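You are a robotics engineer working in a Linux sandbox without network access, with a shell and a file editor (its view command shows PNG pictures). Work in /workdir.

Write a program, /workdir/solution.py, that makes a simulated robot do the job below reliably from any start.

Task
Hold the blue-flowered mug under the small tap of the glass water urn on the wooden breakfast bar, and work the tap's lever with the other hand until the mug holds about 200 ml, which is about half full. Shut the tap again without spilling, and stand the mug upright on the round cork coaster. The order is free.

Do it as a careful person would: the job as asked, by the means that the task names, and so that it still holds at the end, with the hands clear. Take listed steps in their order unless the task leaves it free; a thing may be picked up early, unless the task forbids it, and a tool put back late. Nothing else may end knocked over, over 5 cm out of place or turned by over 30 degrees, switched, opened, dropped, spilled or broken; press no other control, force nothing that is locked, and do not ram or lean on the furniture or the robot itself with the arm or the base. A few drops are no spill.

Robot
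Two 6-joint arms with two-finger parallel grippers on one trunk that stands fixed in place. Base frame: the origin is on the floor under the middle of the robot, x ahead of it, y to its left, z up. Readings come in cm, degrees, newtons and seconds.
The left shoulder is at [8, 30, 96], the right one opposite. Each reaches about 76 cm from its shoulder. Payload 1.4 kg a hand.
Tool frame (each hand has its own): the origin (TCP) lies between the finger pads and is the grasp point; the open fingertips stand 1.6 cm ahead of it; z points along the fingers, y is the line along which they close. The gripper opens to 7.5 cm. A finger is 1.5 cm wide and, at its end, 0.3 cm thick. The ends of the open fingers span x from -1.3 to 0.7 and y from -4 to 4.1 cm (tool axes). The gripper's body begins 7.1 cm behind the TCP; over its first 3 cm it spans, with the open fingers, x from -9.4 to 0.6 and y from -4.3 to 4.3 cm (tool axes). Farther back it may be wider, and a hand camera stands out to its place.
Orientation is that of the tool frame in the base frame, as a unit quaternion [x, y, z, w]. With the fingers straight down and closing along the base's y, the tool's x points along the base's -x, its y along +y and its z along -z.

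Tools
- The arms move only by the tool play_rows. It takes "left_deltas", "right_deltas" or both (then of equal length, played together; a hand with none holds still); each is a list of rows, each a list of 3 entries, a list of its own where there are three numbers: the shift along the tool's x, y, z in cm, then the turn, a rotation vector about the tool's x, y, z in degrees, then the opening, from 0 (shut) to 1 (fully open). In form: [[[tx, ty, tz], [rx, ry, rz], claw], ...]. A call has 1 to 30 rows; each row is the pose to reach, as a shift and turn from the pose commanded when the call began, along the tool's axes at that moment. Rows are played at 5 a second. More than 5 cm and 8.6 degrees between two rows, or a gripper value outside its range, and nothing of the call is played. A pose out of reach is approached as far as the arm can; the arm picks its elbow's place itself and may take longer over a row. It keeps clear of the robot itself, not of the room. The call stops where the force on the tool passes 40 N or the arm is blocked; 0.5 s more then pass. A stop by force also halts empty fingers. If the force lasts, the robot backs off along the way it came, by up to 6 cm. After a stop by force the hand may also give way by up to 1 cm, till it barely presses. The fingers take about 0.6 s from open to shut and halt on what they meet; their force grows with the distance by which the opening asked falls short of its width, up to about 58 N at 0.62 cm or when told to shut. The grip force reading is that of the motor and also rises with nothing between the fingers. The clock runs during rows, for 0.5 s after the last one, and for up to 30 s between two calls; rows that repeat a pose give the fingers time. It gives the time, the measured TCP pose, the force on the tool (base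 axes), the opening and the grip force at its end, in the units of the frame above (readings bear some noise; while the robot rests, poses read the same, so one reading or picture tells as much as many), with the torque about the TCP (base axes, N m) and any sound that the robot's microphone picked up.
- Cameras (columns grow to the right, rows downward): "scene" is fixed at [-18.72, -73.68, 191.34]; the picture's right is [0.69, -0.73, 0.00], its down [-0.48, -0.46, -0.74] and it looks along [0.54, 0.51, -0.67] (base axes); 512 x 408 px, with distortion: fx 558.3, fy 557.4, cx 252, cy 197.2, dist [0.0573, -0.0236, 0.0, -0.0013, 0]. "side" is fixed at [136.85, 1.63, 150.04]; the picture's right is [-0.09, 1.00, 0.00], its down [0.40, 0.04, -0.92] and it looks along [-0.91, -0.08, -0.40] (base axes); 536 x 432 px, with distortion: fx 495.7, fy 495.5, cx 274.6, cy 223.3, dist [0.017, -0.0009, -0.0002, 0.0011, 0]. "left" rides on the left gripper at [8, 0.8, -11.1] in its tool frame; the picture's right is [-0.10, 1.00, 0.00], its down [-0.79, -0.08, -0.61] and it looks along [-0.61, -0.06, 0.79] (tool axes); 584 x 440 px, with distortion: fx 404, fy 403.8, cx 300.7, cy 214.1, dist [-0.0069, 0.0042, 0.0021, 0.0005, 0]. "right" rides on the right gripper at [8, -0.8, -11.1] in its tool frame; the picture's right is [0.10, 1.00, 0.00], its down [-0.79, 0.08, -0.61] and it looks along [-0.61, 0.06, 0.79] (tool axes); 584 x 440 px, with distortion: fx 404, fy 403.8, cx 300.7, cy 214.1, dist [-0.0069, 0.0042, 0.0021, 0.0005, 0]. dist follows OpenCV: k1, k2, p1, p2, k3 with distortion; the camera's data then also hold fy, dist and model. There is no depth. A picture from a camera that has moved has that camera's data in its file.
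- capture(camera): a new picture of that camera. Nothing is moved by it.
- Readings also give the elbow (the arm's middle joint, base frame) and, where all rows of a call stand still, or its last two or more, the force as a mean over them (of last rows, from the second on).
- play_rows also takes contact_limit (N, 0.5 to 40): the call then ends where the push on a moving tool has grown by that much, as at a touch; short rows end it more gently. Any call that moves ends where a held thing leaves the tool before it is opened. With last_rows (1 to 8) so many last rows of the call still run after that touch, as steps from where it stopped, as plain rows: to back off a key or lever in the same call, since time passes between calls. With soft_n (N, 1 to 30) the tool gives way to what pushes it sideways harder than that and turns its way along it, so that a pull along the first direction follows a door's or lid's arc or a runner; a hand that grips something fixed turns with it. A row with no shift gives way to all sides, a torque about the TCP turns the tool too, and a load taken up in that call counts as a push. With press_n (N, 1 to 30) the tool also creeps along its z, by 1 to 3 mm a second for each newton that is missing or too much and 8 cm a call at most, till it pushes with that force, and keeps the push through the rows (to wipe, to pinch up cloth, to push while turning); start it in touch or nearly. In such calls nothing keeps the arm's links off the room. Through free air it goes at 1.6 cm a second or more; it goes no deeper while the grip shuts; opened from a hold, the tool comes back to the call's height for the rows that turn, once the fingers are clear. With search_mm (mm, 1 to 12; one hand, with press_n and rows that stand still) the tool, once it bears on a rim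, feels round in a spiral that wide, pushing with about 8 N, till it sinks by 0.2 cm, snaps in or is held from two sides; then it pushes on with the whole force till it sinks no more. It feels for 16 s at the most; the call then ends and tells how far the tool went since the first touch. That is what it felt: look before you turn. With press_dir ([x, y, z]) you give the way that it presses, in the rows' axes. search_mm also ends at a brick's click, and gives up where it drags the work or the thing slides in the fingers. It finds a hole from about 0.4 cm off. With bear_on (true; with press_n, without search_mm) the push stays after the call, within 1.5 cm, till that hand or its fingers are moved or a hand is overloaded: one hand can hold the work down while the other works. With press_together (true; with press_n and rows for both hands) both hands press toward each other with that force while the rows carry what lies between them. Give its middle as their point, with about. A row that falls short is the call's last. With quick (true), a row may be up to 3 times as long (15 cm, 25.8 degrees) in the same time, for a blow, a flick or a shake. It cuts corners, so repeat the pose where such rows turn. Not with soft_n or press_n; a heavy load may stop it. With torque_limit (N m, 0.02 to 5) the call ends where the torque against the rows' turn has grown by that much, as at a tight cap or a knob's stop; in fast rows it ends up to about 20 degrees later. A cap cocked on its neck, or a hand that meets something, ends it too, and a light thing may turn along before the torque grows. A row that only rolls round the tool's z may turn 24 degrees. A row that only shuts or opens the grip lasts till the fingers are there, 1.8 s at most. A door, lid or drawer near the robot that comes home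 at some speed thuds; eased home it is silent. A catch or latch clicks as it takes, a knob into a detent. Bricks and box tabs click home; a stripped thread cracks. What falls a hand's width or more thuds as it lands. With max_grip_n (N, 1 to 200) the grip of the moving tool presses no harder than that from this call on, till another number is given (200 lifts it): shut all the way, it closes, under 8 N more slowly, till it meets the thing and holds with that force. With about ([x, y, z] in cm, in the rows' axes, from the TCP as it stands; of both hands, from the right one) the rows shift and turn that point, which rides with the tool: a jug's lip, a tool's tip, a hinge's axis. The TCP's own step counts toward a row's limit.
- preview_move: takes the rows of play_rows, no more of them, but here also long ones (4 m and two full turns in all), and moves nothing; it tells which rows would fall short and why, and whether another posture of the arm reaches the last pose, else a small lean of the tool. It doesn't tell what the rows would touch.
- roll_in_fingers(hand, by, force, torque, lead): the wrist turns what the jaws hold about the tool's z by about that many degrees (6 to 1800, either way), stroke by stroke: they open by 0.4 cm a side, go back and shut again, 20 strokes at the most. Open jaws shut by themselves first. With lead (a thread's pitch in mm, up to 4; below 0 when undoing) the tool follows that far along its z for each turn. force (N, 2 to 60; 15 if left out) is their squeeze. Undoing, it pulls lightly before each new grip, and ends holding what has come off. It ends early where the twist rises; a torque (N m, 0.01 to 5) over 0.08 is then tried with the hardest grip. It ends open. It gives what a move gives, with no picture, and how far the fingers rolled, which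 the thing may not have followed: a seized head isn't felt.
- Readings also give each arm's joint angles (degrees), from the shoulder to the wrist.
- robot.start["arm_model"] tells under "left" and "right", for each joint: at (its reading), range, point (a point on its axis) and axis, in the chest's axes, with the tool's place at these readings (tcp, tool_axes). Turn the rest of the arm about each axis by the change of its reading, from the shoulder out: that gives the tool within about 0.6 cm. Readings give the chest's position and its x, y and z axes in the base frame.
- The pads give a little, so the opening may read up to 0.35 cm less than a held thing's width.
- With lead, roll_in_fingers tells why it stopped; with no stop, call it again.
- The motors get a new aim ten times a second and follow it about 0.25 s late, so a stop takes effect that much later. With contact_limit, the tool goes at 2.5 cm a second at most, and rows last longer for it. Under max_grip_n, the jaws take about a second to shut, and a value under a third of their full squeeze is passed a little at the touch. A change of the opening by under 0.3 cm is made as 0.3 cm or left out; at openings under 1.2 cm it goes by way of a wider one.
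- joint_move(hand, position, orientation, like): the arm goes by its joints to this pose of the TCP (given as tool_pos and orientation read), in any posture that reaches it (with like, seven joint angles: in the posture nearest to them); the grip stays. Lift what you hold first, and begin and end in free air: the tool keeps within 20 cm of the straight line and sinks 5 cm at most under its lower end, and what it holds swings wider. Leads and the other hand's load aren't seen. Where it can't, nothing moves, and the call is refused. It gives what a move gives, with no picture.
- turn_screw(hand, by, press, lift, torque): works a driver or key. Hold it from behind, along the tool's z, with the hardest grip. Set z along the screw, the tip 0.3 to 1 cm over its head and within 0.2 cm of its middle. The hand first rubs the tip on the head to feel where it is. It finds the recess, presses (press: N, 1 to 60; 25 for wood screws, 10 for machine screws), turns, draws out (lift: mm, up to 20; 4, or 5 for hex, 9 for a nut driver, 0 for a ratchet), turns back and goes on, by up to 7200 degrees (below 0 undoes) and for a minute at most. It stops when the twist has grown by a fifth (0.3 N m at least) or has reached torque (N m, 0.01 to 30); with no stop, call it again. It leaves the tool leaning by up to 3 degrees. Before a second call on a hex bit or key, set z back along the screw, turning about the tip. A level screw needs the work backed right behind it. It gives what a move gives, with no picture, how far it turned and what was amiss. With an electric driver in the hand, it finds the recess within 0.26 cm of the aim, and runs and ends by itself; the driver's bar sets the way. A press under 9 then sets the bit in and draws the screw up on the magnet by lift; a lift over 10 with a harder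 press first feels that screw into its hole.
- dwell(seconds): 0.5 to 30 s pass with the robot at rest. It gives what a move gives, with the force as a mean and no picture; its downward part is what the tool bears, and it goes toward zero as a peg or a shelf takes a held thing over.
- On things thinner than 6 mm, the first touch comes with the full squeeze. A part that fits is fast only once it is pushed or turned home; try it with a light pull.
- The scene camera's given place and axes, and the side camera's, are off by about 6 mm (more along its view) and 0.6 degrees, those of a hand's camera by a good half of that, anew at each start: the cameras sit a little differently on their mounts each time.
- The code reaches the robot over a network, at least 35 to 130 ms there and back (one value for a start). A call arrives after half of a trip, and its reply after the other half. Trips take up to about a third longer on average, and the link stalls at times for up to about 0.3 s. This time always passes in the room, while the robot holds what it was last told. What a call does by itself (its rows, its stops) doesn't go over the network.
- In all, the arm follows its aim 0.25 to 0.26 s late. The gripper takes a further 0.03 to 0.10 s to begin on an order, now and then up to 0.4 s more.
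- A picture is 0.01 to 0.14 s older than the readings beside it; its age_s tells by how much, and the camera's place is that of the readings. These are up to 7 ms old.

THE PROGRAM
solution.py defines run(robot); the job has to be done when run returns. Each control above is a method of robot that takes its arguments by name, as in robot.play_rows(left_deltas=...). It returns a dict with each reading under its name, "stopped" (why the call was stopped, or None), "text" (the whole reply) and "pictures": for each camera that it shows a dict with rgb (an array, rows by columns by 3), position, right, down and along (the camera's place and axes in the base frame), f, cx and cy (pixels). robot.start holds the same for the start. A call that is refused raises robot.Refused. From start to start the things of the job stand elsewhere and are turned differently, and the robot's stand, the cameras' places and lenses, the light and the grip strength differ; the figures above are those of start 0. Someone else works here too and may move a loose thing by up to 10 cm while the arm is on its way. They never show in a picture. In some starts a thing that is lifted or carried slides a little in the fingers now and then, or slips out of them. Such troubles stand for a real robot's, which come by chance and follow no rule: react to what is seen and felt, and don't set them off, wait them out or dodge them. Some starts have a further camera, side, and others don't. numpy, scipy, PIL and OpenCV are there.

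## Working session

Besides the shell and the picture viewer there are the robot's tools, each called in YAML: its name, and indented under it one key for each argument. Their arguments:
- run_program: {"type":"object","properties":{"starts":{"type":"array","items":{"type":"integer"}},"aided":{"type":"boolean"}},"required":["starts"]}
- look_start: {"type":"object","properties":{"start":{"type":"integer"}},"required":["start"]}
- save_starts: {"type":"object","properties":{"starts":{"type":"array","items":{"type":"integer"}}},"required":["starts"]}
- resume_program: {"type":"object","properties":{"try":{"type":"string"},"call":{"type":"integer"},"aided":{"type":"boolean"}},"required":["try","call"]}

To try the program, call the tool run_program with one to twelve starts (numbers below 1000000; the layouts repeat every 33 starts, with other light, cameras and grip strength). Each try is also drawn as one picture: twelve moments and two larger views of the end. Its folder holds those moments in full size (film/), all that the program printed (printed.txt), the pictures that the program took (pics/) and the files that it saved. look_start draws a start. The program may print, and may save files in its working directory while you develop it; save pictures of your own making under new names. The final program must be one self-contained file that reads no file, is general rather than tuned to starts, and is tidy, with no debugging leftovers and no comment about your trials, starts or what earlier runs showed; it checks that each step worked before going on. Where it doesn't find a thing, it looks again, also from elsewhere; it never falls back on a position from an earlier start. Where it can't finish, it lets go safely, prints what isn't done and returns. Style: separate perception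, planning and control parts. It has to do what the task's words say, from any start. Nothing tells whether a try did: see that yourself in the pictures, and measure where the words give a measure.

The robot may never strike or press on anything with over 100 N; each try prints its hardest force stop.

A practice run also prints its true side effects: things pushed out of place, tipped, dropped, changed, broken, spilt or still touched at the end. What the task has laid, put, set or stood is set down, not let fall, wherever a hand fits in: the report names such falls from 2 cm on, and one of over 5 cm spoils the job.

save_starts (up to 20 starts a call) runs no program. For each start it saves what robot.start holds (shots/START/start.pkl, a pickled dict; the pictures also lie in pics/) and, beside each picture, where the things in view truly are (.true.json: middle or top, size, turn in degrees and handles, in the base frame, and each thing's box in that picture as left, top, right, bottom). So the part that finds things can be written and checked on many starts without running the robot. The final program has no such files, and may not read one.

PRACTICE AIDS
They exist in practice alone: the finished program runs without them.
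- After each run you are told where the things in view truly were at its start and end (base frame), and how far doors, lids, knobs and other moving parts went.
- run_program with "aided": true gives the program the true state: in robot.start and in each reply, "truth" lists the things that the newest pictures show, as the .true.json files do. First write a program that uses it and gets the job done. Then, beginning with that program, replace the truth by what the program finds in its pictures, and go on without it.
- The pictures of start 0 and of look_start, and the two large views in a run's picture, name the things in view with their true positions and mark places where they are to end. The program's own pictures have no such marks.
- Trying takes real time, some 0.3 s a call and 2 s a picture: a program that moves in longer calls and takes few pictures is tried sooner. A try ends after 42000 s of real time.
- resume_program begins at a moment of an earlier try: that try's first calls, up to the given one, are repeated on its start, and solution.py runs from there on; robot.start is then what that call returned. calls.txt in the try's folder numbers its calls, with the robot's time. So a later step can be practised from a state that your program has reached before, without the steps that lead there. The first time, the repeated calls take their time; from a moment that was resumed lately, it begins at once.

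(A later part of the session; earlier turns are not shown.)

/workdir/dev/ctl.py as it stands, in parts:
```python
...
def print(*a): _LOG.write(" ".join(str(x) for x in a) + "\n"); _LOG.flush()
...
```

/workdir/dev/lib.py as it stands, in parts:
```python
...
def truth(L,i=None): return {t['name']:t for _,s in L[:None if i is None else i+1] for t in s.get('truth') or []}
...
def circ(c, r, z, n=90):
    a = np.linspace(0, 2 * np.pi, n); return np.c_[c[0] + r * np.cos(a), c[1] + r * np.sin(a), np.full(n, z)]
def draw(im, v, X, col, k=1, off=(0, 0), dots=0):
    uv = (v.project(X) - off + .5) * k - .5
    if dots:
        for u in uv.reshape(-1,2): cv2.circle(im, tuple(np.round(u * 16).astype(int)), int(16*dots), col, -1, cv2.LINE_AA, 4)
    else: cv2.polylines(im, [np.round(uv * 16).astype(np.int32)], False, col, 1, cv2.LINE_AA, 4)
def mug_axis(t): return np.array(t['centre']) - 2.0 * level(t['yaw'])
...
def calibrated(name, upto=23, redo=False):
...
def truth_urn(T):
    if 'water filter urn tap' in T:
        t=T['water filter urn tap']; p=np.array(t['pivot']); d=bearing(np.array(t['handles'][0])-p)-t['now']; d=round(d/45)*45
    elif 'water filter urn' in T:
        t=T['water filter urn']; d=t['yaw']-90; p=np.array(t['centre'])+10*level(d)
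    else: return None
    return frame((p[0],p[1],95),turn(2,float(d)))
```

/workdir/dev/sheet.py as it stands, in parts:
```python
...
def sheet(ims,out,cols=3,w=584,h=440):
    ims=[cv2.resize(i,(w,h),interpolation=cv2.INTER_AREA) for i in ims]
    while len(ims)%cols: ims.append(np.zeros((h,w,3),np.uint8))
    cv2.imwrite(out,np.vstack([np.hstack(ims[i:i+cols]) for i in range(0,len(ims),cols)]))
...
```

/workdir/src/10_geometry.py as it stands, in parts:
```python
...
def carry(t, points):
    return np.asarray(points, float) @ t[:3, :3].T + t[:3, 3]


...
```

```bash
cd /workdir; ls; ls dev src runs | head -100; cat src/10_geometry.py
```

```text
__pycache__
dev
pics
runs
shots
solution.py
src
start0
dev:
ba.py
ba_004_start0.pkl
ba_004_start24.pkl
ba_004_start31.pkl
c.png
cache
cal_004_start0.pkl
cal_004_start24.pkl
cal_004_start31.pkl
ctl.py
e1.py
e2.py
e3.py
geo.py
kin.py
lib.py
m_scene_0.png
m_scene_12.png
m_scene_24.png
m_side_0.png
m_side_12.png
m_side_24.png
mk.sh
mont.py
rec.py
sheet.py
summ.py
summ2.py
t1.py
t10.py
t11.py
t2.py
t3.py
t4.py
t5.py
t6.py
t7.py
t8.py
t9.py

runs:
003_start0
004_start0
004_start24
004_start31
005_start33
005_start34
005_start35
005_start36
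005_start37
005_start38
005_start39
005_start40
005_start41
005_start42
005_start43
005_start44
006_start45
006_start46
006_start47
006_start49
006_start50
006_start51
006_start52
006_start56
006_start60
006_start62
006_start63
006_start64

src:
10_geometry.py
20_views.py
25_rig.py
60_control.py
"""Fill the mug at the urn's tap and stand it on the coaster.

Parts: geometry, perception, planning, control, and the job itself.
Lengths are in cm, angles in degrees, volumes in ml, all in the base frame.
"""
import itertools
from dataclasses import dataclass, replace

import cv2
import numpy as np
from scipy import ndimage
from scipy.optimize import least_squares
from scipy.spatial.transform import Rotation

SIDES = ("left", "right")
UP = np.array([0.0, 0.0, 1.0])


class Trouble(Exception):
    """A step of the job did not work."""


# =====================================================================
# Geometry
# =====================================================================

def unit(v):
    return v / np.linalg.norm(v, axis=-1, keepdims=True)


def wrap(angle):
    return (angle + 180.0) % 360.0 - 180.0


def bearing(v):
    return float(np.degrees(np.arctan2(v[1], v[0])))


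def level(angle):
    """Level unit vector(s) with the given bearing."""
    a = np.radians(angle)
    return np.stack([np.cos(a), np.sin(a), np.zeros_like(a)], -1)


def turn(axis, angle):
    """Rotation matrix (or matrices) about the axis numbered 0, 1 or 2."""
    a = np.radians(angle)
    i, j = (axis + 1) % 3, (axis + 2) % 3
    r = np.zeros(np.shape(a) + (3, 3))
    r[..., axis, axis] = 1.0
    r[..., i, i] = r[..., j, j] = np.cos(a)
    r[..., j, i] = np.sin(a)
    r[..., i, j] = -np.sin(a)
    return r


def frame(origin=(0.0, 0.0, 0.0), axes=np.eye(3)):
    """A pose as a 4 x 4 matrix."""
    t = np.eye(4)
    t[:3, :3], t[:3, 3] = axes, origin
    return t


def nudge(six):
    """The pose given by a rotation vector and a shift."""
    return frame(six[3:], Rotation.from_rotvec(six[:3], degrees=True).as_matrix())


def inverse(t):
    return frame(-t[:3, :3].T @ t[:3, 3], t[:3, :3].T)


def carry(t, points):
    return np.asarray(points, float) @ t[:3, :3].T + t[:3, 3]


def shifted(t, by):
    return frame(t[:3, 3] + by, t[:3, :3])


def rotvec(r):
    return Rotation.from_matrix(r).as_rotvec(degrees=True)


def apart(a, b):
    """Distance and angle between two poses."""
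    cosine = (np.trace(a[:3, :3].T @ b[:3, :3]) - 1) / 2
    return np.linalg.norm(a[:3, 3] - b[:3, 3]), np.degrees(np.arccos(np.clip(cosine, -1, 1)))


def between(a, b, cm, degrees):
    """Evenly spaced poses after a, up to b."""
    far, angle = apart(a, b)
    n = int(np.ceil(max(far / cm, angle / degrees, 1e-6)))
    swing = rotvec(a[:3, :3].T @ b[:3, :3])
    return [frame(a[:3, 3] + (b - a)[:3, 3] * s, a[:3, :3] @ Rotation.from_rotvec(swing * s, degrees=True).as_matrix())
            for s in np.arange(1, n + 1) / n]


def hand_axes(heading, pitch, roll=0.0):
    """Tool axes; pitch 0 is fingers down and 90 is level along the heading."""
    return turn(2, heading) @ turn(1, 180.0 - pitch) @ turn(2, roll)


class Arm:
    """Kinematics of one arm: yaw, shoulder, elbow, wrist pitch, wrist swing and roll."""

    def __init__(self, start, side):
        model = start["arm_model"][side]
        chest = np.array(start["chest position"])
        point, axis = np.array(model["point"]) + chest, np.array(model["axis"])
        along = np.linalg.lstsq(np.c_[axis[6], -axis[5]], point[5] - point[6], rcond=None)[0][0]
        wrist = point[6] + along * axis[6]
        self.base = np.r_[point[0, :2], point[1, 2]]
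        self.jut = np.linalg.norm(point[1] - self.base)
        self.links = np.linalg.norm(np.diff([point[1], point[3], point[4], wrist], axis=0), axis=1)
        self.tool = np.array(model["tool_axes"]) @ (model["tcp"] + chest - wrist)
        first = self.joints(frame(model["tcp"] + chest, np.array(model["tool_axes"]).T))
        ranges, at = np.array(model["range"])[[0, 1, 3, 4, 5, 6]], np.array(model["at"])[[0, 1, 3, 4, 5, 6]]
        self.limits = ranges + (first - at)[:, None]
        for k in (0, 4, 5):
            self.limits[k] = np.array([-1, 1]) * np.abs(ranges[k] - (90 if k == 4 else 0)).min()
        self.offsets = np.zeros(6)

    def joints(self, pose):
        """Joint angles for a pose; out of reach, the elbow's angle turns negative."""
        r = pose[..., :3, :3]
        wrist = pose[..., :3, 3] - r @ self.tool - self.base
        yaw = np.degrees(np.arctan2(wrist[..., 1], wrist[..., 0]))
        r = turn(2, -yaw) @ r
        pitch = np.arctan2(r[..., 0, 2], r[..., 2, 2]) % (2 * np.pi)
        swing = np.arcsin(np.clip(r[..., 1, 2], -1, 1))
        roll = np.arctan2(r[..., 1, 0], r[..., 1, 1])
        a, b, c = self.links
        out = np.hypot(wrist[..., 0], wrist[..., 1]) - self.jut - c * np.sin(pitch)
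        high = wrist[..., 2] - c * np.cos(pitch)
        cosine = (out ** 2 + high ** 2 - a * a - b * b) / (2 * a * b)
        elbow = np.where(cosine > 1, -np.sqrt(2 * np.abs(cosine - 1)), np.arccos(np.clip(cosine, -1, 1)))
        shoulder = np.arctan2(out, high) - np.arctan2(b * np.sin(elbow), a + b * np.cos(elbow))
        return np.stack([yaw, *np.degrees([shoulder, elbow, pitch - shoulder - elbow, swing, roll])], -1)

    def skeleton(self, q):
        """Shoulder, elbow, end of the forearm and middle of the wrist."""
        out = level(q[..., 0])
        points = [self.base + self.jut * out]
        for length, slope in zip(self.links, np.moveaxis(np.radians(np.cumsum(q[..., 1:4], -1)), -1, 0)):
            points.append(points[-1] + length * (np.sin(slope)[..., None] * out + np.cos(slope)[..., None] * UP))
        return np.stack(points, -2)

    def pose(self, q):
        r = turn(2, q[0]) @ turn(1, q[1:4].sum()) @ turn(0, -q[4]) @ turn(2, q[5])
        return frame(self.skeleton(q)[-1] + r @ self.tool, r)

    def offset_by(self, pose, offsets):
        """Where the tool gets from a pose if the joints turn on by the offsets."""
        q = self.joints(pose)
        return self.pose(q + offsets) @ inverse(self.pose(q)) @ pose

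    def true(self, read):
        return self.offset_by(read, self.offsets)

    def as_read(self, true):
        return self.offset_by(true, -self.offsets)

    def slack(self, q):
        """Degrees left to the nearest joint limit or to a stretched elbow."""
        q = q - self.offsets
        room = np.minimum(q - self.limits[:, 0], self.limits[:, 1] - q).min(-1)
        return np.minimum(room, (q[..., 2] - 8.0) / 2)
```

```bash
cd /workdir; cat src/20_views.py src/25_rig.py
```

```text
# =====================================================================
# Perception: pictures and outlines
# =====================================================================

def read_pose(reading, side):
    return frame(reading[f"{side}_tool_pos"], Rotation.from_quat(reading[f"{side}_orientation"]).as_matrix())


def sample(image, pixels):
    """Interpolated values of an image at an array of pixels."""
    return ndimage.map_coordinates(image, [pixels[..., 1], pixels[..., 0]], order=1, mode="nearest")


def gripper_hulls(gap):
    """Corners of convex parts that cover the fingers and the gripper's body, in the tool frame."""
    finger = np.array([(0.7, 0, 1.6), (-0.7, 0, 1.6), (0.7, 0.2, 1.6), (-2.6, 0, -1.0), (0.8, 0, -7.0),
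                       (-6.3, 0, -7.0), (0.8, 2.6, -7.0), (0.8, 2.4, -5.6)]) + (0, gap / 2, 0)
    body = np.array(list(itertools.product((-9.4, 0.6), (-4.6, 4.6), (-6.9, -9.0))))
    return [finger, finger * (1, -1, 1), body]


class View:
    """A picture with the pose of the camera that took it."""

    def __init__(self, name, picture):
        self.name = name
        self.tool = self.gap = None
        self.rgb = np.ascontiguousarray(picture["rgb"])
        axes = Rotation.from_matrix(np.c_[picture["right"], picture["down"], picture["along"]]).as_matrix()
        self.given = self.pose = frame(picture["position"], axes)
        self.lens = np.array([[picture["f"], 0, picture["cx"]], [0, picture.get("fy", picture["f"]), picture["cy"]], [0, 0, 1]])
        self.dist = np.array(picture.get("dist", np.zeros(5)), float)
        self.free = np.zeros(self.rgb.shape[:2], np.uint8)
        self.free[2:-2, 2:-2] = 1
        logs = np.log(cv2.GaussianBlur(self.rgb.astype(np.float32), (0, 0), 0.7) + 20)
        self.light = logs.mean(2)
        self.cool = logs[..., 2] - logs[..., 0]

    @property
    def eye(self):
        return self.pose[:3, 3]

    def project(self, points):
        """Pixels of points; those behind the camera fall far outside the picture."""
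        v = (np.asarray(points, float) - self.eye) @ self.pose[:3, :3]
        depth = np.maximum(v[..., 2], 1e-3)
        x, y = np.clip(v[..., 0] / depth, -1.5, 1.5), np.clip(v[..., 1] / depth, -1.5, 1.5)
        k1, k2, p1, p2, k3 = self.dist
        r2 = np.minimum(x * x + y * y, 1.5)
        gain = 1 + r2 * (k1 + r2 * (k2 + r2 * k3))
        u = x * gain + 2 * p1 * x * y + p2 * (r2 + 2 * x * x)
        w = y * gain + p1 * (r2 + 2 * y * y) + 2 * p2 * x * y
        return np.stack([self.lens[0, 0] * u + self.lens[0, 2], self.lens[1, 1] * w + self.lens[1, 2]], -1)

    def sights(self, pixels):
        """Unit rays through pixels, in the camera's axes."""
        flat = cv2.undistortPoints(np.asarray(pixels, float).reshape(-1, 1, 2), self.lens, self.dist)[:, 0]
        return unit(np.c_[flat, np.ones(len(flat))])

    def shows(self, pixels):
        """Which pixels lie in the picture and are not covered."""
        u, w = (np.clip(np.rint(pixels[..., k]), 0, self.free.shape[1 - k] - 1).astype(int) for k in (0, 1))
        return self.free[w, u] > 0

    def cover(self, corners, margin=3):
        """Marks what a convex body hides."""
        hull = cv2.convexHull(np.rint(self.project(corners)).astype(np.int32))
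        cv2.fillConvexPoly(self.free, hull, 0)
        cv2.polylines(self.free, [hull], True, 0, 2 * margin)


@dataclass
class Edges:
    """Points on an outline, its direction there, the way out of the thing, and which points can be seen."""
    points: np.ndarray
    along: np.ndarray
    out: np.ndarray
    seen: np.ndarray

    @staticmethod
    def join(parts):
        return Edges(*(np.concatenate([getattr(p, name) for p in parts]) for name in ("points", "along", "out", "seen")))

    @staticmethod
    def line(a, b, out, count, seen=True):
        a, b = np.asarray(a, float), np.asarray(b, float)
        points = a + (b - a) * ((np.arange(count) + 0.5) / count)[:, None]
        return Edges(points, np.tile(unit(b - a), (count, 1)), np.tile(out, (count, 1)), np.full(count, seen))

    @staticmethod
    def ring(radius, height, bearings):
        out = level(bearings)
        return Edges(radius * out + height * UP, level(bearings + 90), out, np.ones(len(out), bool))

    def moved(self, pose):
        return Edges(carry(pose, self.points), self.along @ pose[:3, :3].T, self.out @ pose[:3, :3].T, self.seen)


def edge_profiles(view, edges, contrast, reach):
    """Pixels, outward normals and the edge strength along those normals, in steps of half a pixel."""
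    pixels = view.project(edges.points)
    along = view.project(edges.points + 0.02 * edges.along) - pixels
    normals = unit(np.c_[along[:, 1], -along[:, 0]] + 1e-9)
    normals *= np.where(((view.project(edges.points + 0.02 * edges.out) - pixels) * normals).sum(1) < 0, -1, 1)[:, None]
    steps = np.arange(-reach - 1, reach + 1.25, 0.5)
    spots = pixels[:, None] + steps[:, None] * normals[:, None]
    sideways = normals[:, None, ::-1] * (1, -1)

    def drop(image):
        values = (sample(image, spots - sideways) + sample(image, spots + sideways)) / 2
        return values[:, :-4] - values[:, 4:]

    return pixels, normals, steps[2:-2], contrast(drop(view.light), drop(view.cool))


def fit_outline(views, outline, contrast, start, spread, reaches=(1.2, 0.7, 0.4, 0.2, 0.15), masked=True):
    """Adjusts parameters till outline(parameters, view) lies on edges in the pictures.

    contrast(light, cool) rates an edge from the drops of the two channels on the way out; 1 is a clear edge.
    The reaches are search widths in cm. Returns the parameters, the share of the
    visible outline that lies on an edge, and the number of visible outline points.
    """
    start, spread = np.asarray(start, float), np.asarray(spread, float)
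    x, share, count = start.copy(), 0.0, 0
    for reach in reaches:
        slopes, gaps, weights, scales = [], [], [], []
        for view in views:
            edges = outline(x, view)
            seen = edges.seen & (view.shows(view.project(edges.points)) | (not masked))
            if seen.sum() < 4:
                continue
            per_cm = view.lens[0, 0] / np.linalg.norm(edges.points[seen].mean(0) - view.eye)
            wide = int(np.clip(np.ceil(reach * per_cm), 3, 40))
            pixels, normals, steps, strength = edge_profiles(view, edges, contrast, wide)
            rating = np.sqrt(np.clip(strength, 0, 4)) * np.exp(-0.5 * (steps / wide) ** 2)
            best = rating.argmax(1)
            near = np.clip(strength, 0, None) ** 2 * (np.abs(steps - steps[best, None]) <= 1.5) + 1e-9
            moves = [view.project(outline(x + 1e-3 * d, view).points) - pixels for d in np.diag(spread)]
            slopes.append(np.stack([(m * normals).sum(1) for m in moves], 1)[seen] * 1e3)
            gaps.append(((near * steps).sum(1) / near.sum(1))[seen])
            weights.append(np.clip(strength[np.arange(len(best)), best], 0, 1)[seen])
            scales.append(np.full(seen.sum(), max(0.25 * wide, 0.06 * per_cm, 1.0)))
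        if not slopes:
            return x, 0.0, 0
        slopes, gaps, weights, scales = map(np.concatenate, (slopes, gaps, weights, scales))
        step = np.zeros(len(x))
        for widen in (3, 2, 1, 1, 1):
            w = weights / (1 + ((gaps - slopes @ step) / (scales * widen)) ** 2) ** 2 / (2 * scales) ** 2
            step = np.linalg.solve((slopes.T * w) @ slopes + np.eye(len(x)), slopes.T @ (w * gaps) - (x - start) / spread)
        x = x + step * spread
        share, count = float(np.mean(weights * (np.abs(gaps - slopes @ step) < 1.5 * scales))), len(gaps)
    return x, share, count


# =====================================================================
# Perception: self-calibration
# =====================================================================

FINGER_BACK = np.array([(0.65, 0.0, 1.52), (0.65, 0.18, 1.52), (0.8, 0.36, 0.0), (0.8, 0.72, -1.7), (0.8, 1.56, -3.6)])
FINGER_EDGE = np.array([(-0.6, 0.0, 1.52), (-1.3, 0.0, 0.8), (-2.57, 0.0, -1.0), (-4.1, 0.0, -3.5)])


def finger_outline(gap):
    """The fingers' outline as the hand's own camera sees it, in the tool frame."""
    parts = [Edges.line(a, b, (0, 1, 0.5), 8) for a, b in zip(FINGER_BACK[1:], FINGER_BACK[2:])]
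    parts += [Edges.line(a, b, (0, -1, 0), 8, seen=gap > 6) for a, b in zip(FINGER_EDGE, FINGER_EDGE[1:])]
    parts.append(Edges.line(FINGER_BACK[0], FINGER_BACK[1], (0, 0, 1), 3))
    finger = Edges.join(parts).moved(frame((0, gap / 2, 0)))
    return Edges.join([finger, finger.moved(np.diag([1.0, -1.0, 1.0, 1.0]))])


def matched_sights(views):
    """Rays to the same spots in pairs of views, as (first view, second view, rays, rays)."""
    sift = cv2.SIFT_create(1800, contrastThreshold=0.015, enable_precise_upscale=True)
    found = []
    for view in views:
        mask = cv2.erode(view.free, np.ones((15, 15), np.uint8))
        spots, codes = sift.detectAndCompute(cv2.cvtColor(view.rgb, cv2.COLOR_RGB2GRAY), mask)
        found.append((view.sights([s.pt for s in spots]), np.sqrt(codes / codes.sum(1, keepdims=True)))
                     if len(spots) > 20 else None)
    pairs = []
    for a, b in itertools.combinations([k for k, f in enumerate(found) if f], 2):
        alike = found[a][1] @ found[b][1].T
        best = alike.argmax(1)
        gaps = np.sqrt(np.maximum(2 - 2 * np.partition(alike, -2, axis=1)[:, -2:], 0))
        keep = (gaps[:, 1] < 0.78 * gaps[:, 0]) & (alike.argmax(0)[best] == np.arange(len(best)))
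        first, second = found[a][0][keep], found[b][0][best[keep]]
        if len(first) < 12:
            continue
        _, agree = cv2.findEssentialMat(first[:, :2] / first[:, 2:], second[:, :2] / second[:, 2:], np.eye(3),
                                        cv2.RANSAC, 0.999, 0.003)
        if agree is not None and agree.sum() >= 11:
            pick = np.flatnonzero(agree)
            pick = pick[np.linspace(0, len(pick) - 1, min(len(pick), 80)).astype(int)]
            pairs.append((a, b, first[pick], second[pick]))
    return pairs


class Rig:
    """The arms' joint offsets and the cameras' mounting errors, found from the robot's own pictures."""

    JOINT_SPREAD = (0.8, 0.5, 0.6, 3.0, 3.0, 4.0)
    HAND_SPREAD = (0.25, 0.25, 0.25, 0.2, 0.2, 0.4)
    FIXED_SPREAD = (0.4, 0.4, 0.4, 0.4, 0.4, 0.7)

    def __init__(self, start):
        self.arms = {side: Arm(start, side) for side in SIDES}
        self.mounts = {name: np.zeros(6) for name in start["pictures"]}
        self.seats = {side: inverse(read_pose(start, side)) @ View(side, start["pictures"][side]).given for side in SIDES}

    def camera(self, side):
        """The pose of a hand's camera in its tool frame."""
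        return self.seats[side] @ nudge(self.mounts[side])

    def view(self, name, picture, gap=None):
        view = View(name, picture)
        if name in SIDES:
            view.tool, view.gap = view.given @ inverse(self.seats[name]), gap
        self.place(view)
        if name in SIDES:
            for part in gripper_hulls(gap):
                view.cover(carry(self.arms[name].true(view.tool), part), 6)
        return view

    def place(self, view):
        if view.tool is None:
            view.pose = view.given @ nudge(self.mounts[view.name])
        else:
            view.pose = self.arms[view.name].true(view.tool) @ self.camera(view.name)
        return view

    def see_fingers(self, side, views):
        """How far a hand's camera is shifted on its mount, from where it sees the fingers."""
        def outline(shift, view):
            edges = finger_outline(7.5 if view.gap > 6 else 0.0)
            return edges.moved(view.pose @ inverse(self.seats[side] @ frame(shift)))

        shift, share, _ = fit_outline([v for v in views if v.name == side], outline, lambda light, cool: -light / 0.25,
                                      np.zeros(3), self.HAND_SPREAD[3:], (0.8, 0.6, 0.4, 0.2, 0.1), masked=False)
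        return shift if share > 0.25 else None

    def calibrate(self, views, pairs):
        """Fits the errors; returns how many matched spots of each hand's camera agree with the fit."""
        names = list(self.mounts)
        spread = np.concatenate([self.JOINT_SPREAD] * 2 + [self.HAND_SPREAD if n in SIDES else self.FIXED_SPREAD for n in names])
        a, b = (np.concatenate([[p[k]] * len(p[2]) for p in pairs]) for k in (0, 1))
        first, second = (np.vstack([p[k] for p in pairs]) for k in (2, 3))
        shifts = {side: self.see_fingers(side, views) for side in SIDES}
        tips = {side: carry(inverse(self.seats[side] @ frame(shift)), (0, 0, 0))
                for side, shift in shifts.items() if shift is not None}

        def misses(x):
            x = x.reshape(-1, 6)
            for side, offsets in zip(SIDES, x):
                self.arms[side].offsets = offsets
            self.mounts = dict(zip(names, x[2:]))
            poses = np.array([self.place(view).pose for view in views])
            ra, rb = np.einsum("nij,nj->ni", poses[a, :3, :3], first), np.einsum("nij,nj->ni", poses[b, :3, :3], second)
            line = unit(poses[b, :3, 3] - poses[a, :3, 3])
            ca, cb = np.cross(line, ra), np.cross(line, rb)
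            return 400 * (ca * rb).sum(1) / np.sqrt((ca * ca + cb * cb).sum(1) + 1e-6)

        def cost(x, scale):
            e = misses(x) / scale
            seen = [(inverse(self.camera(side))[:3, 3] - tip) / 0.03 for side, tip in tips.items()]
            return np.concatenate([0.3 * np.sign(e) * np.sqrt(np.log1p(e * e)), x / spread, *seen])

        x = np.zeros(len(spread))
        for scale in (16, 5, 1.5):
            x = least_squares(cost, x, args=(scale,), x_scale=spread, max_nfev=12).x
        self.miss = np.abs(misses(x))
        good = self.miss < 2
        of = np.array([view.name for view in views])
        return {side: int((good & (of[a] == side) & (of[b] == side)).sum()) for side in SIDES}
```

```bash
cd /workdir; cat src/60_control.py dev/rec.py dev/lib.py dev/mk.sh dev/e3.py dev/sheet.py
```

```text
# =====================================================================
# Control
# =====================================================================

class Hands:
    """Moves the two hands to true poses and takes pictures."""

    def __init__(self, robot, rig):
        self.robot, self.rig = robot, rig
        self.reading = robot.start
        self.claw = dict.fromkeys(SIDES, 1.0)

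    def pose(self, side):
        return self.rig.arms[side].true(read_pose(self.reading, side))

    def joints(self, side):
        return self.rig.arms[side].joints(self.pose(side))

    def gap(self, side):
        return self.reading[f"{side}_finger_gap"]

    def look(self, name):
        picture = self.robot.capture(camera=name)["pictures"][name]
        return self.rig.view(name, picture, self.gap(name) if name in SIDES else None)

    def play(self, paths, **options):
        """Plays one pose a row for each hand named; returns why the robot stopped, if it did."""
        count = max(map(len, paths.values()))
        base = {side: read_pose(self.reading, side) for side in paths}
        for first in range(0, count, 30):
            rows = {}
            for side, path in paths.items():
                aims = [self.rig.arms[side].as_read(path[min(k, len(path) - 1)]) for k in range(first, min(first + 30, count))]
                steps = [inverse(base[side]) @ aim for aim in aims]
                rows[f"{side}_deltas"] = [[s[:3, 3].tolist(), rotvec(s[:3, :3]).tolist(), self.claw[side]] for s in steps]
                base[side] = aims[-1]
            self.reading = self.robot.play_rows(**rows, **options)
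            if self.reading["stopped"]:
                break
        return self.reading["stopped"]

    def straight(self, side, goals, cm=1.5, degrees=4.0, **options):
        path = [self.pose(side)]
        for goal in goals:
            path += between(path[-1], goal, cm, degrees)
        return self.play({side: path[1:]}, **options)

    def settle(self, side, goal, within=0.15, tries=4):
        """Takes up what joint friction leaves of a move."""
        for _ in range(tries):
            far, angle = apart(self.pose(side), goal)
            if far < within and angle < 1.2:
                break
            self.straight(side, [goal], cm=0.4, degrees=1.0)

    def fingers(self, side, gap, **options):
        self.claw[side] = float(np.clip(gap / 7.5, 0.0, 1.0))
        self.play({side: [self.pose(side)] * 3}, **options)
        return self.gap(side)


import pickle, time
np.set_printoptions(precision=2, suppress=True, linewidth=160)
_OUT = open("out.txt", "w")
def note(*a):
    _OUT.write(" ".join(str(x) for x in a) + "\n"); _OUT.flush()
class Rec:
    def __init__(self, robot):
        self._r = robot; self.start = robot.start; self.Refused = robot.Refused; self.log = [("start", robot.start)]
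        self.truth = {t["name"]: t for t in robot.start.get("truth") or []}
    def __getattr__(self, name):
        def call(**kw):
            s = getattr(self._r, name)(**kw)
            s = dict(s); s["_kw"] = kw
            self.log.append(("cap:" if name == "capture" else name, s))
            self.truth.update({t["name"]: t for t in s.get("truth") or []})
            if s.get("stopped"): note("STOP", len(self.log) - 1, s["stopped"])
            return s
        return call
    def save(self):
        pickle.dump(self.log, open("log.pkl", "wb"))
def show(h, side, tag=""):
    s = h.reading
    note(f"#{len(h.robot.log)-1} [{s['clock']:.1f}] {tag} {side} p={h.pose(side)[:3,3]} F={s[side+'_contact_force']} gap={s[side+'_finger_gap']} g={s[side+'_grasp_force']}")
def jpath(arm, q0, q1, cm=3.0, deg=6.0):
    n = 1
    while True:
        P = [arm.pose(q0 + (q1 - q0) * s) for s in np.arange(n + 1) / n]
        w = max(max(a / cm, b / deg) for a, b in (apart(x, y) for x, y in zip(P, P[1:])))
        if w <= 1: return P[1:]
        n = max(n + 1, int(n * w))
SURVEY = [((36, 38, 120), 20, 50, 95, 1), ((34, 18, 122), 0, 55, 105, 0), ((34, 28, 134), -5, 70, 110, 0), ((36, 24, 116), -10, 42, 45, 1),
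          ((36, 26, 118), -35, 55, 0, 1), ((34, 26, 117), 0, 42, -75, 0), ((34, 34, 118), -15, 50, 75, 0)]
def survey(h, calibrate=True):
    rig = h.rig; SG = {"left": 1, "right": -1}
    views = [rig.view(n, p) for n, p in h.robot.start["pictures"].items() if n not in SIDES]
    paths = {}
    for s in SIDES:
        T = h.pose(s); a = frame((28, T[1, 3], 90), T[:3, :3]); b = frame((28, T[1, 3], 104), hand_axes(0, 20)); c = frame((30, 34 * SG[s], 116), hand_axes(0, 50, 30 * SG[s]))
        paths[s] = between(T, a, 3, 6) + between(a, b, 3, 6) + between(b, c, 3, 6)
    h.play(paths)
    for (x, y, z), hd, pi, ro, claw in SURVEY:
        h.claw = dict.fromkeys(SIDES, 1.0 if claw else 0.0)
        h.play({s: jpath(rig.arms[s], h.joints(s), rig.arms[s].joints(frame((x, y * SG[s], z), hand_axes(hd * SG[s], pi, ro * SG[s])))) for s in SIDES})
        views += [h.look(s) for s in SIDES]
    if calibrate:
        note(rig.calibrate(views, matched_sights(views)), [rig.arms[s].offsets for s in SIDES], rig.mounts)
    return views
def look_pose(rig, side, target, dist, azim, elev, tilt=8):
    c = np.array(target) + dist * (level(azim) * np.cos(np.radians(elev)) + UP * np.sin(np.radians(elev)))
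    al = unit(np.array(target) - c); r = unit(np.cross(al, UP)); out = []
    for sp in range(0, 360, 10):
        T = frame(c, np.c_[r, np.cross(al, r), al] @ turn(2, sp) @ turn(0, -tilt)) @ inverse(rig.seats[side])
        out.append((rig.arms[side].slack(rig.arms[side].joints(T)), T))
    return max(out, key=lambda o: o[0])
def jgo(h, side, T, **kw):
    arm = h.rig.arms[side]; return h.play({side: jpath(arm, h.joints(side), arm.joints(T), **kw)})
import glob,sys,pickle,json,time
sys.path.insert(0,'/workdir/dev')
for f in sorted(glob.glob('/workdir/src/*.py')): exec(compile(open(f).read(),f,'exec'))
from sheet import load,sheet
np.set_printoptions(precision=2,suppress=True,linewidth=170)
def tool_of(s,side): return frame(s[side+'_tool_pos'],Rotation.from_quat(s[side+'_orientation']).as_matrix())
def last(L,i): return next(s for _,s in L[i::-1] if 'clock' in s and 'left_tool_pos' in s)
def truth(L,i=None): return {t['name']:t for _,s in L[:None if i is None else i+1] for t in s.get('truth') or []}
def views_of(L,idx,rig):
    V=[]
    for i in idx:
        s=L[i][1]
        for c,p in s['pictures'].items():
            if i==0 and c in SIDES: continue
            v=rig.view(c,p,last(L,i).get(c+'_finger_gap')); v.i=i; V.append(v)
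    return V
def circ(c, r, z, n=90):
    a = np.linspace(0, 2 * np.pi, n); return np.c_[c[0] + r * np.cos(a), c[1] + r * np.sin(a), np.full(n, z)]
def draw(im, v, X, col, k=1, off=(0, 0), dots=0):
    uv = (v.project(X) - off + .5) * k - .5
    if dots:
        for u in uv.reshape(-1,2): cv2.circle(im, tuple(np.round(u * 16).astype(int)), int(16*dots), col, -1, cv2.LINE_AA, 4)
    else: cv2.polylines(im, [np.round(uv * 16).astype(np.int32)], False, col, 1, cv2.LINE_AA, 4)
def mug_axis(t): return np.array(t['centre']) - 2.0 * level(t['yaw'])
import os
def calibrated(name, upto=23, redo=False):
    L=load(name); rig=Rig(L[0][1]); f=f'/workdir/dev/cache/{name}.pkl'; os.makedirs('/workdir/dev/cache',exist_ok=True)
    idx=[i for i in range(min(upto,len(L))) if L[i][1]['pictures']]
    if redo or not os.path.exists(f):
        V=views_of(L,idx,rig); pairs=pickle.load(open(f,'rb'))[2] if os.path.exists(f) else matched_sights(V); rig.n=rig.calibrate(V,pairs)
        pickle.dump(({s:rig.arms[s].offsets for s in SIDES},rig.mounts,pairs),open(f,'wb'))
    off,rig.mounts,rig.pairs=pickle.load(open(f,'rb'))
    for s in SIDES: rig.arms[s].offsets=off[s]
    return L,rig,views_of(L,idx,rig)
def runs(pat): return [os.path.basename(r) for r in sorted(glob.glob('/workdir/runs/'+pat))]
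def truth_urn(T):
    if 'water filter urn tap' in T:
        t=T['water filter urn tap']; p=np.array(t['pivot']); d=bearing(np.array(t['handles'][0])-p)-t['now']; d=round(d/45)*45
    elif 'water filter urn' in T:
        t=T['water filter urn']; d=t['yaw']-90; p=np.array(t['centre'])+10*level(d)
    else: return None
    return frame((p[0],p[1],95),turn(2,float(d)))
#!/bin/bash
cd /workdir; cat src/*.py dev/rec.py "$@" > solution.py; python3 -m py_compile solution.py
def run(robot):
    robot = Rec(robot); h = Hands(robot, Rig(robot.start))
    try:
        survey(h, False)
        for n in robot.start["pictures"]:
            if n not in SIDES: h.look(n)
    finally:
        robot.save()
import sys,pickle,cv2,numpy as np,glob
def load(run):
    return pickle.load(open(glob.glob(f'/workdir/runs/{run}*/log.pkl')[0],'rb'))
def sheet(ims,out,cols=3,w=584,h=440):
    ims=[cv2.resize(i,(w,h),interpolation=cv2.INTER_AREA) for i in ims]
    while len(ims)%cols: ims.append(np.zeros((h,w,3),np.uint8))
    cv2.imwrite(out,np.vstack([np.hstack(ims[i:i+cols]) for i in range(0,len(ims),cols)]))
if __name__=='__main__':
    L=load(sys.argv[1]); want=[int(a) for a in sys.argv[2:]]; ims=[]
    for i,(tag,s) in enumerate(L):
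        if tag.startswith('cap') and (not want or i in want):
            for c,p in s['pictures'].items():
                im=p['rgb'][:,:,::-1].copy(); cv2.putText(im,f'{i} {c} {tag[4:]}',(5,20),0,.6,(0,255,255),2); ims.append(im)
    sheet(ims,'/workdir/dev/c.png',cols=3 if len(ims)>4 else 2)
```

View /workdir/start0/pics/000_scene.png

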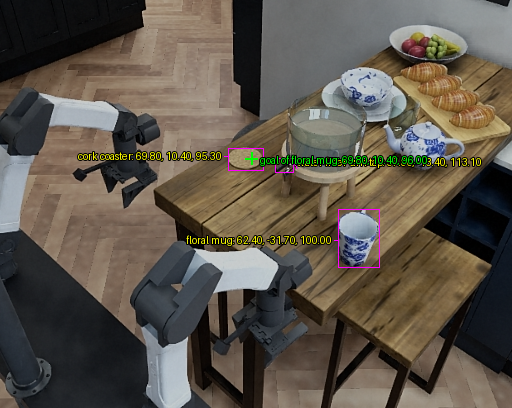

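```bash
cd /workdir; python3 dev/sheet.py 003_start0; ls runs/003_start0; cat shots/0/pics/*side*.true.json 2>/dev/null | head -150; ls shots/0 shots/0/pics
```

```text
calls.txt
film
film.png
log.pkl
pics
printed.txt
solution.py
{"time_s": 0.0, "things": [{"name": "floral mug", "centre": [62.4, -31.7, 100.0], "size": [12.4, 8.4, 10.0], "yaw": 22.0, "tilt": 0, "foot_top_z": [95.0, 105.0], "box": [104, 263, 154, 330]}, {"name": "cork coaster", "centre": [69.8, 10.4, 95.3], "size": [9.6, 9.1, 0.7], "yaw": -142.0, "tilt": 0, "foot_top_z": [95.0, 95.7], "box": [336, 344, 396, 385]}, {"name": "water filter urn tap", "centre": [57.9, -13.4, 113.1], "handles": [[56.0, -13.4, 113.4]], "moves": "turns", "axis": [0.0, 0.0, 1.0], "pivot": [59.5, -13.4, 112.0], "now": 0.0, "shut_open": [0.0, 80.0], "box": [230, 220, 238, 228]}]}shots/0:
pics
start.pkl

shots/0/pics:
000_left.json
000_left.png
000_left.true.json
000_right.json
000_right.png
000_right.true.json
000_scene.json
000_scene.png
000_scene.true.json
000_side.json
000_side.png
000_side.true.json
```

View /workdir/dev/c.png

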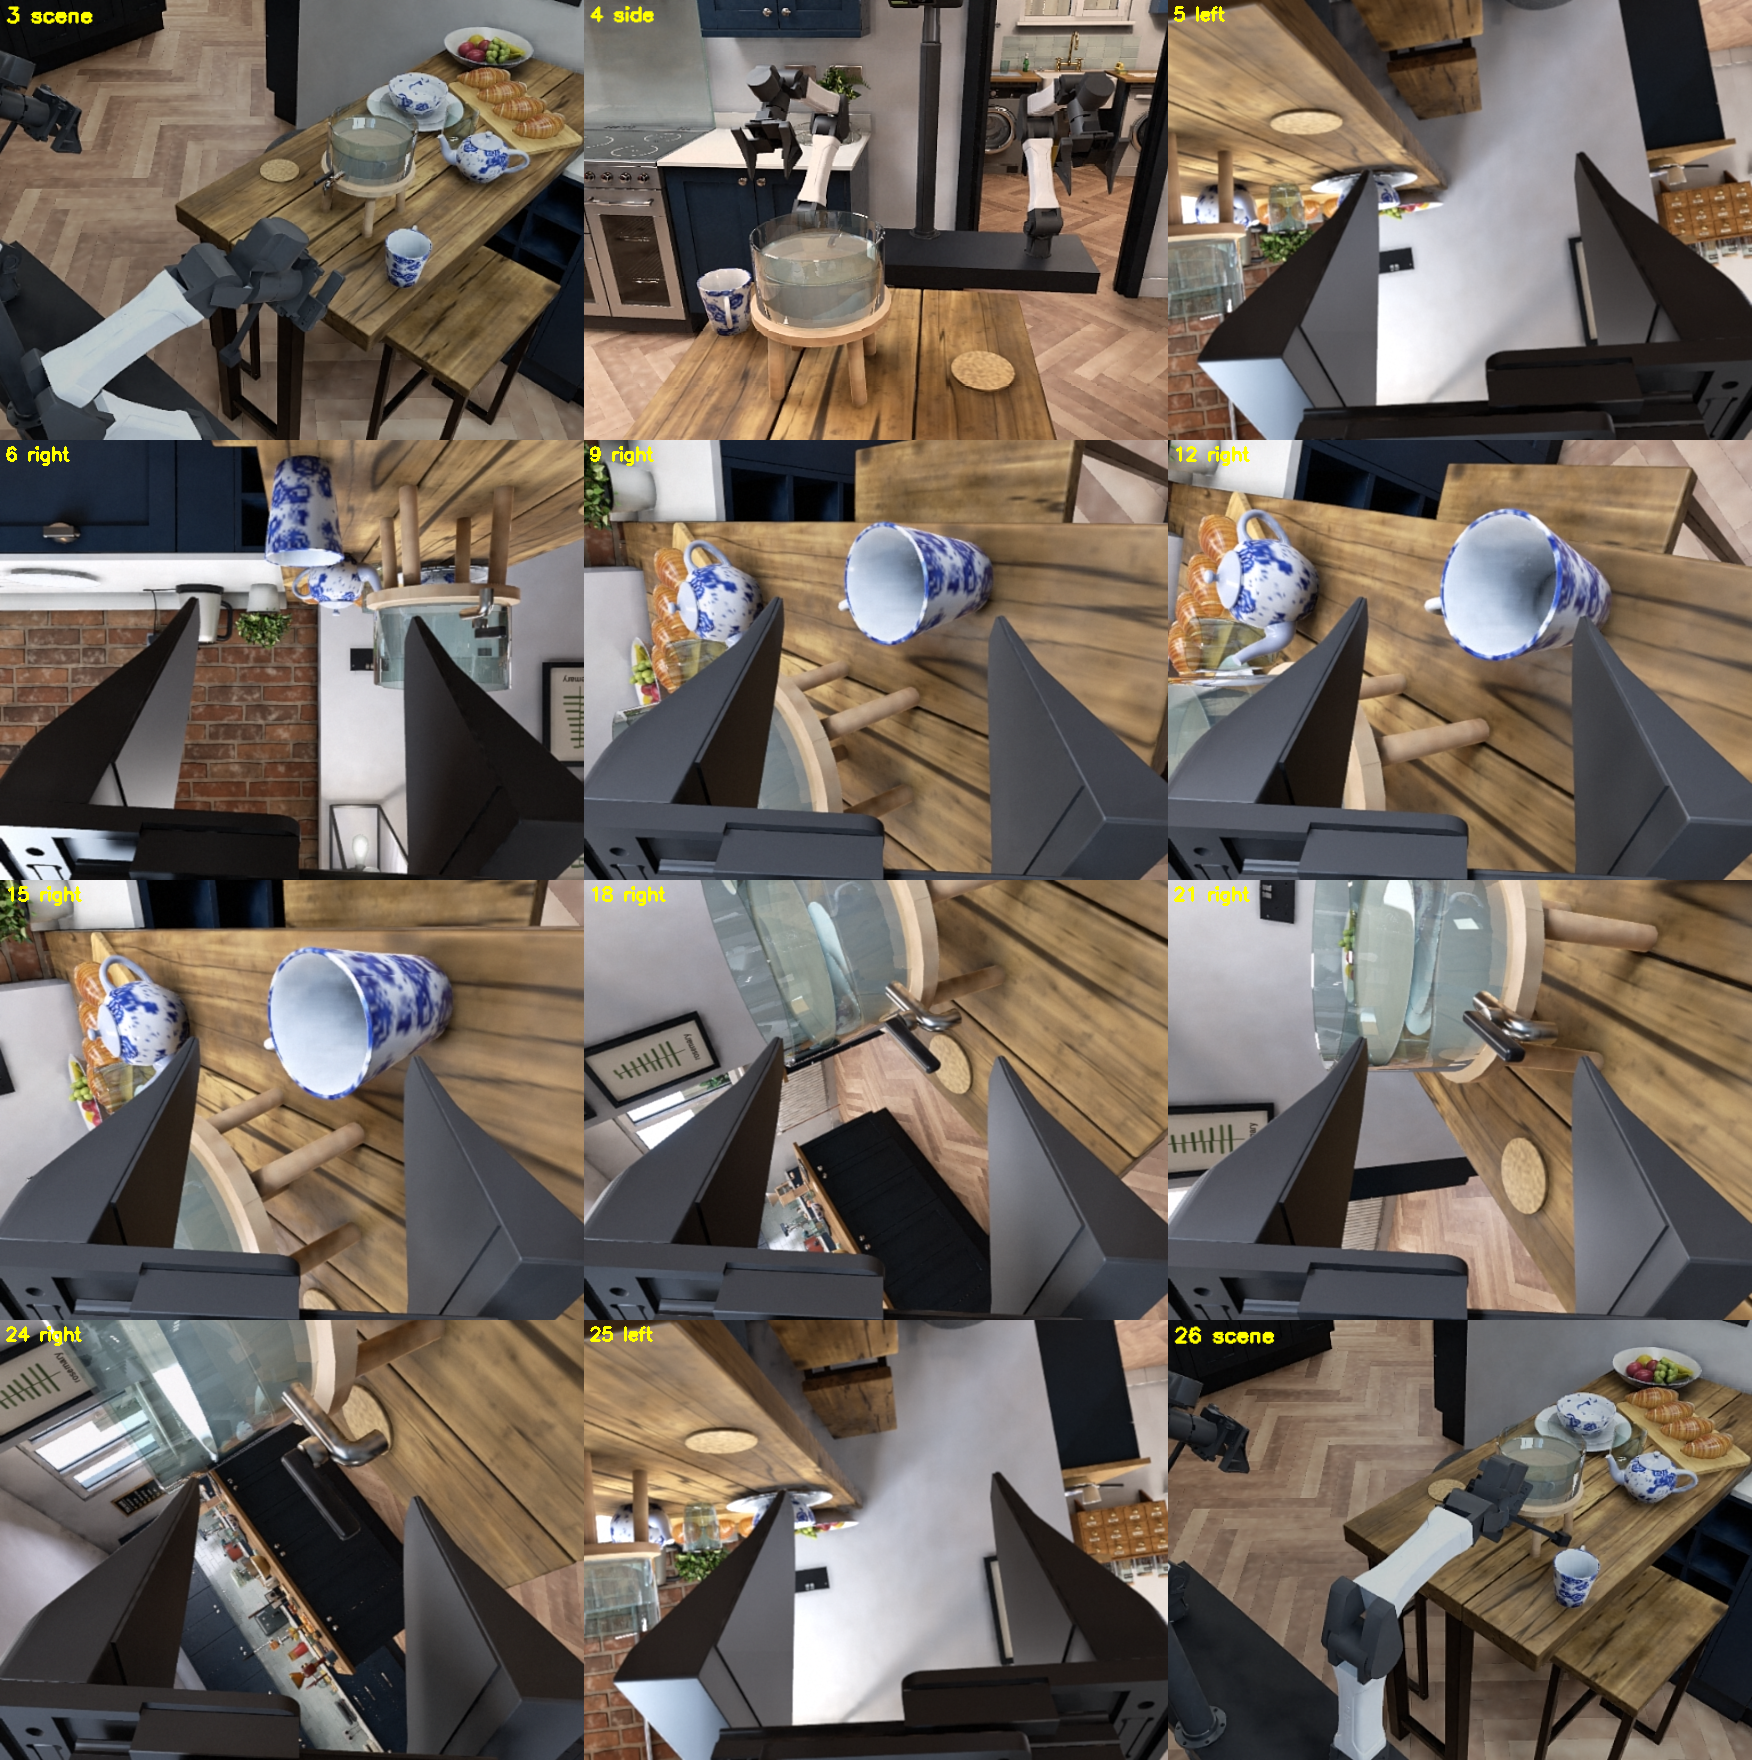

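```bash
cd /workdir; cat > dev/t12.py <<'EOF'
exec(open('/workdir/dev/lib.py').read())
L,rig,V=calibrated(sys.argv[1]); T=truth(L); U=truth_urn(T); m=mug_axis(T['floral mug']); c=T['cork coaster']['centre']
print(T['floral mug'], U[:3,3])
ims=[]
for v in V:
    im=v.rgb[:,:,::-1].copy()
    draw(im,v,circ(m,4.2,105),(0,0,255)); draw(im,v,circ(m,2.9,95),(0,0,255)); draw(im,v,circ(c,4.55,95.7),(0,255,0))
    uc=carry(U,(-12.45,0,0)); draw(im,v,circ(uc,10,107),(255,0,255)); draw(im,v,circ(uc,9,120),(255,0,255)); draw(im,v,carry(U,[(0,0,17),(0,0,18.4),(3.5,0,18.4)]),(0,255,255))
    cv2.putText(im,f'{v.i} {v.name}',(5,20),0,.6,(0,255,255),2); ims.append(im)
sheet(ims[:16],'/workdir/dev/c.png',cols=4,w=500,h=377)
EOF
python3 dev/t12.py 005_start33
```

```text
{'name': 'floral mug', 'centre': [62.4, -31.7, 100.0], 'size': [12.4, 8.4, 10.0], 'yaw': 22.0, 'tilt': 0, 'foot_top_z': [95.0, 105.0]} [ 59.5 -13.4  95. ]
```

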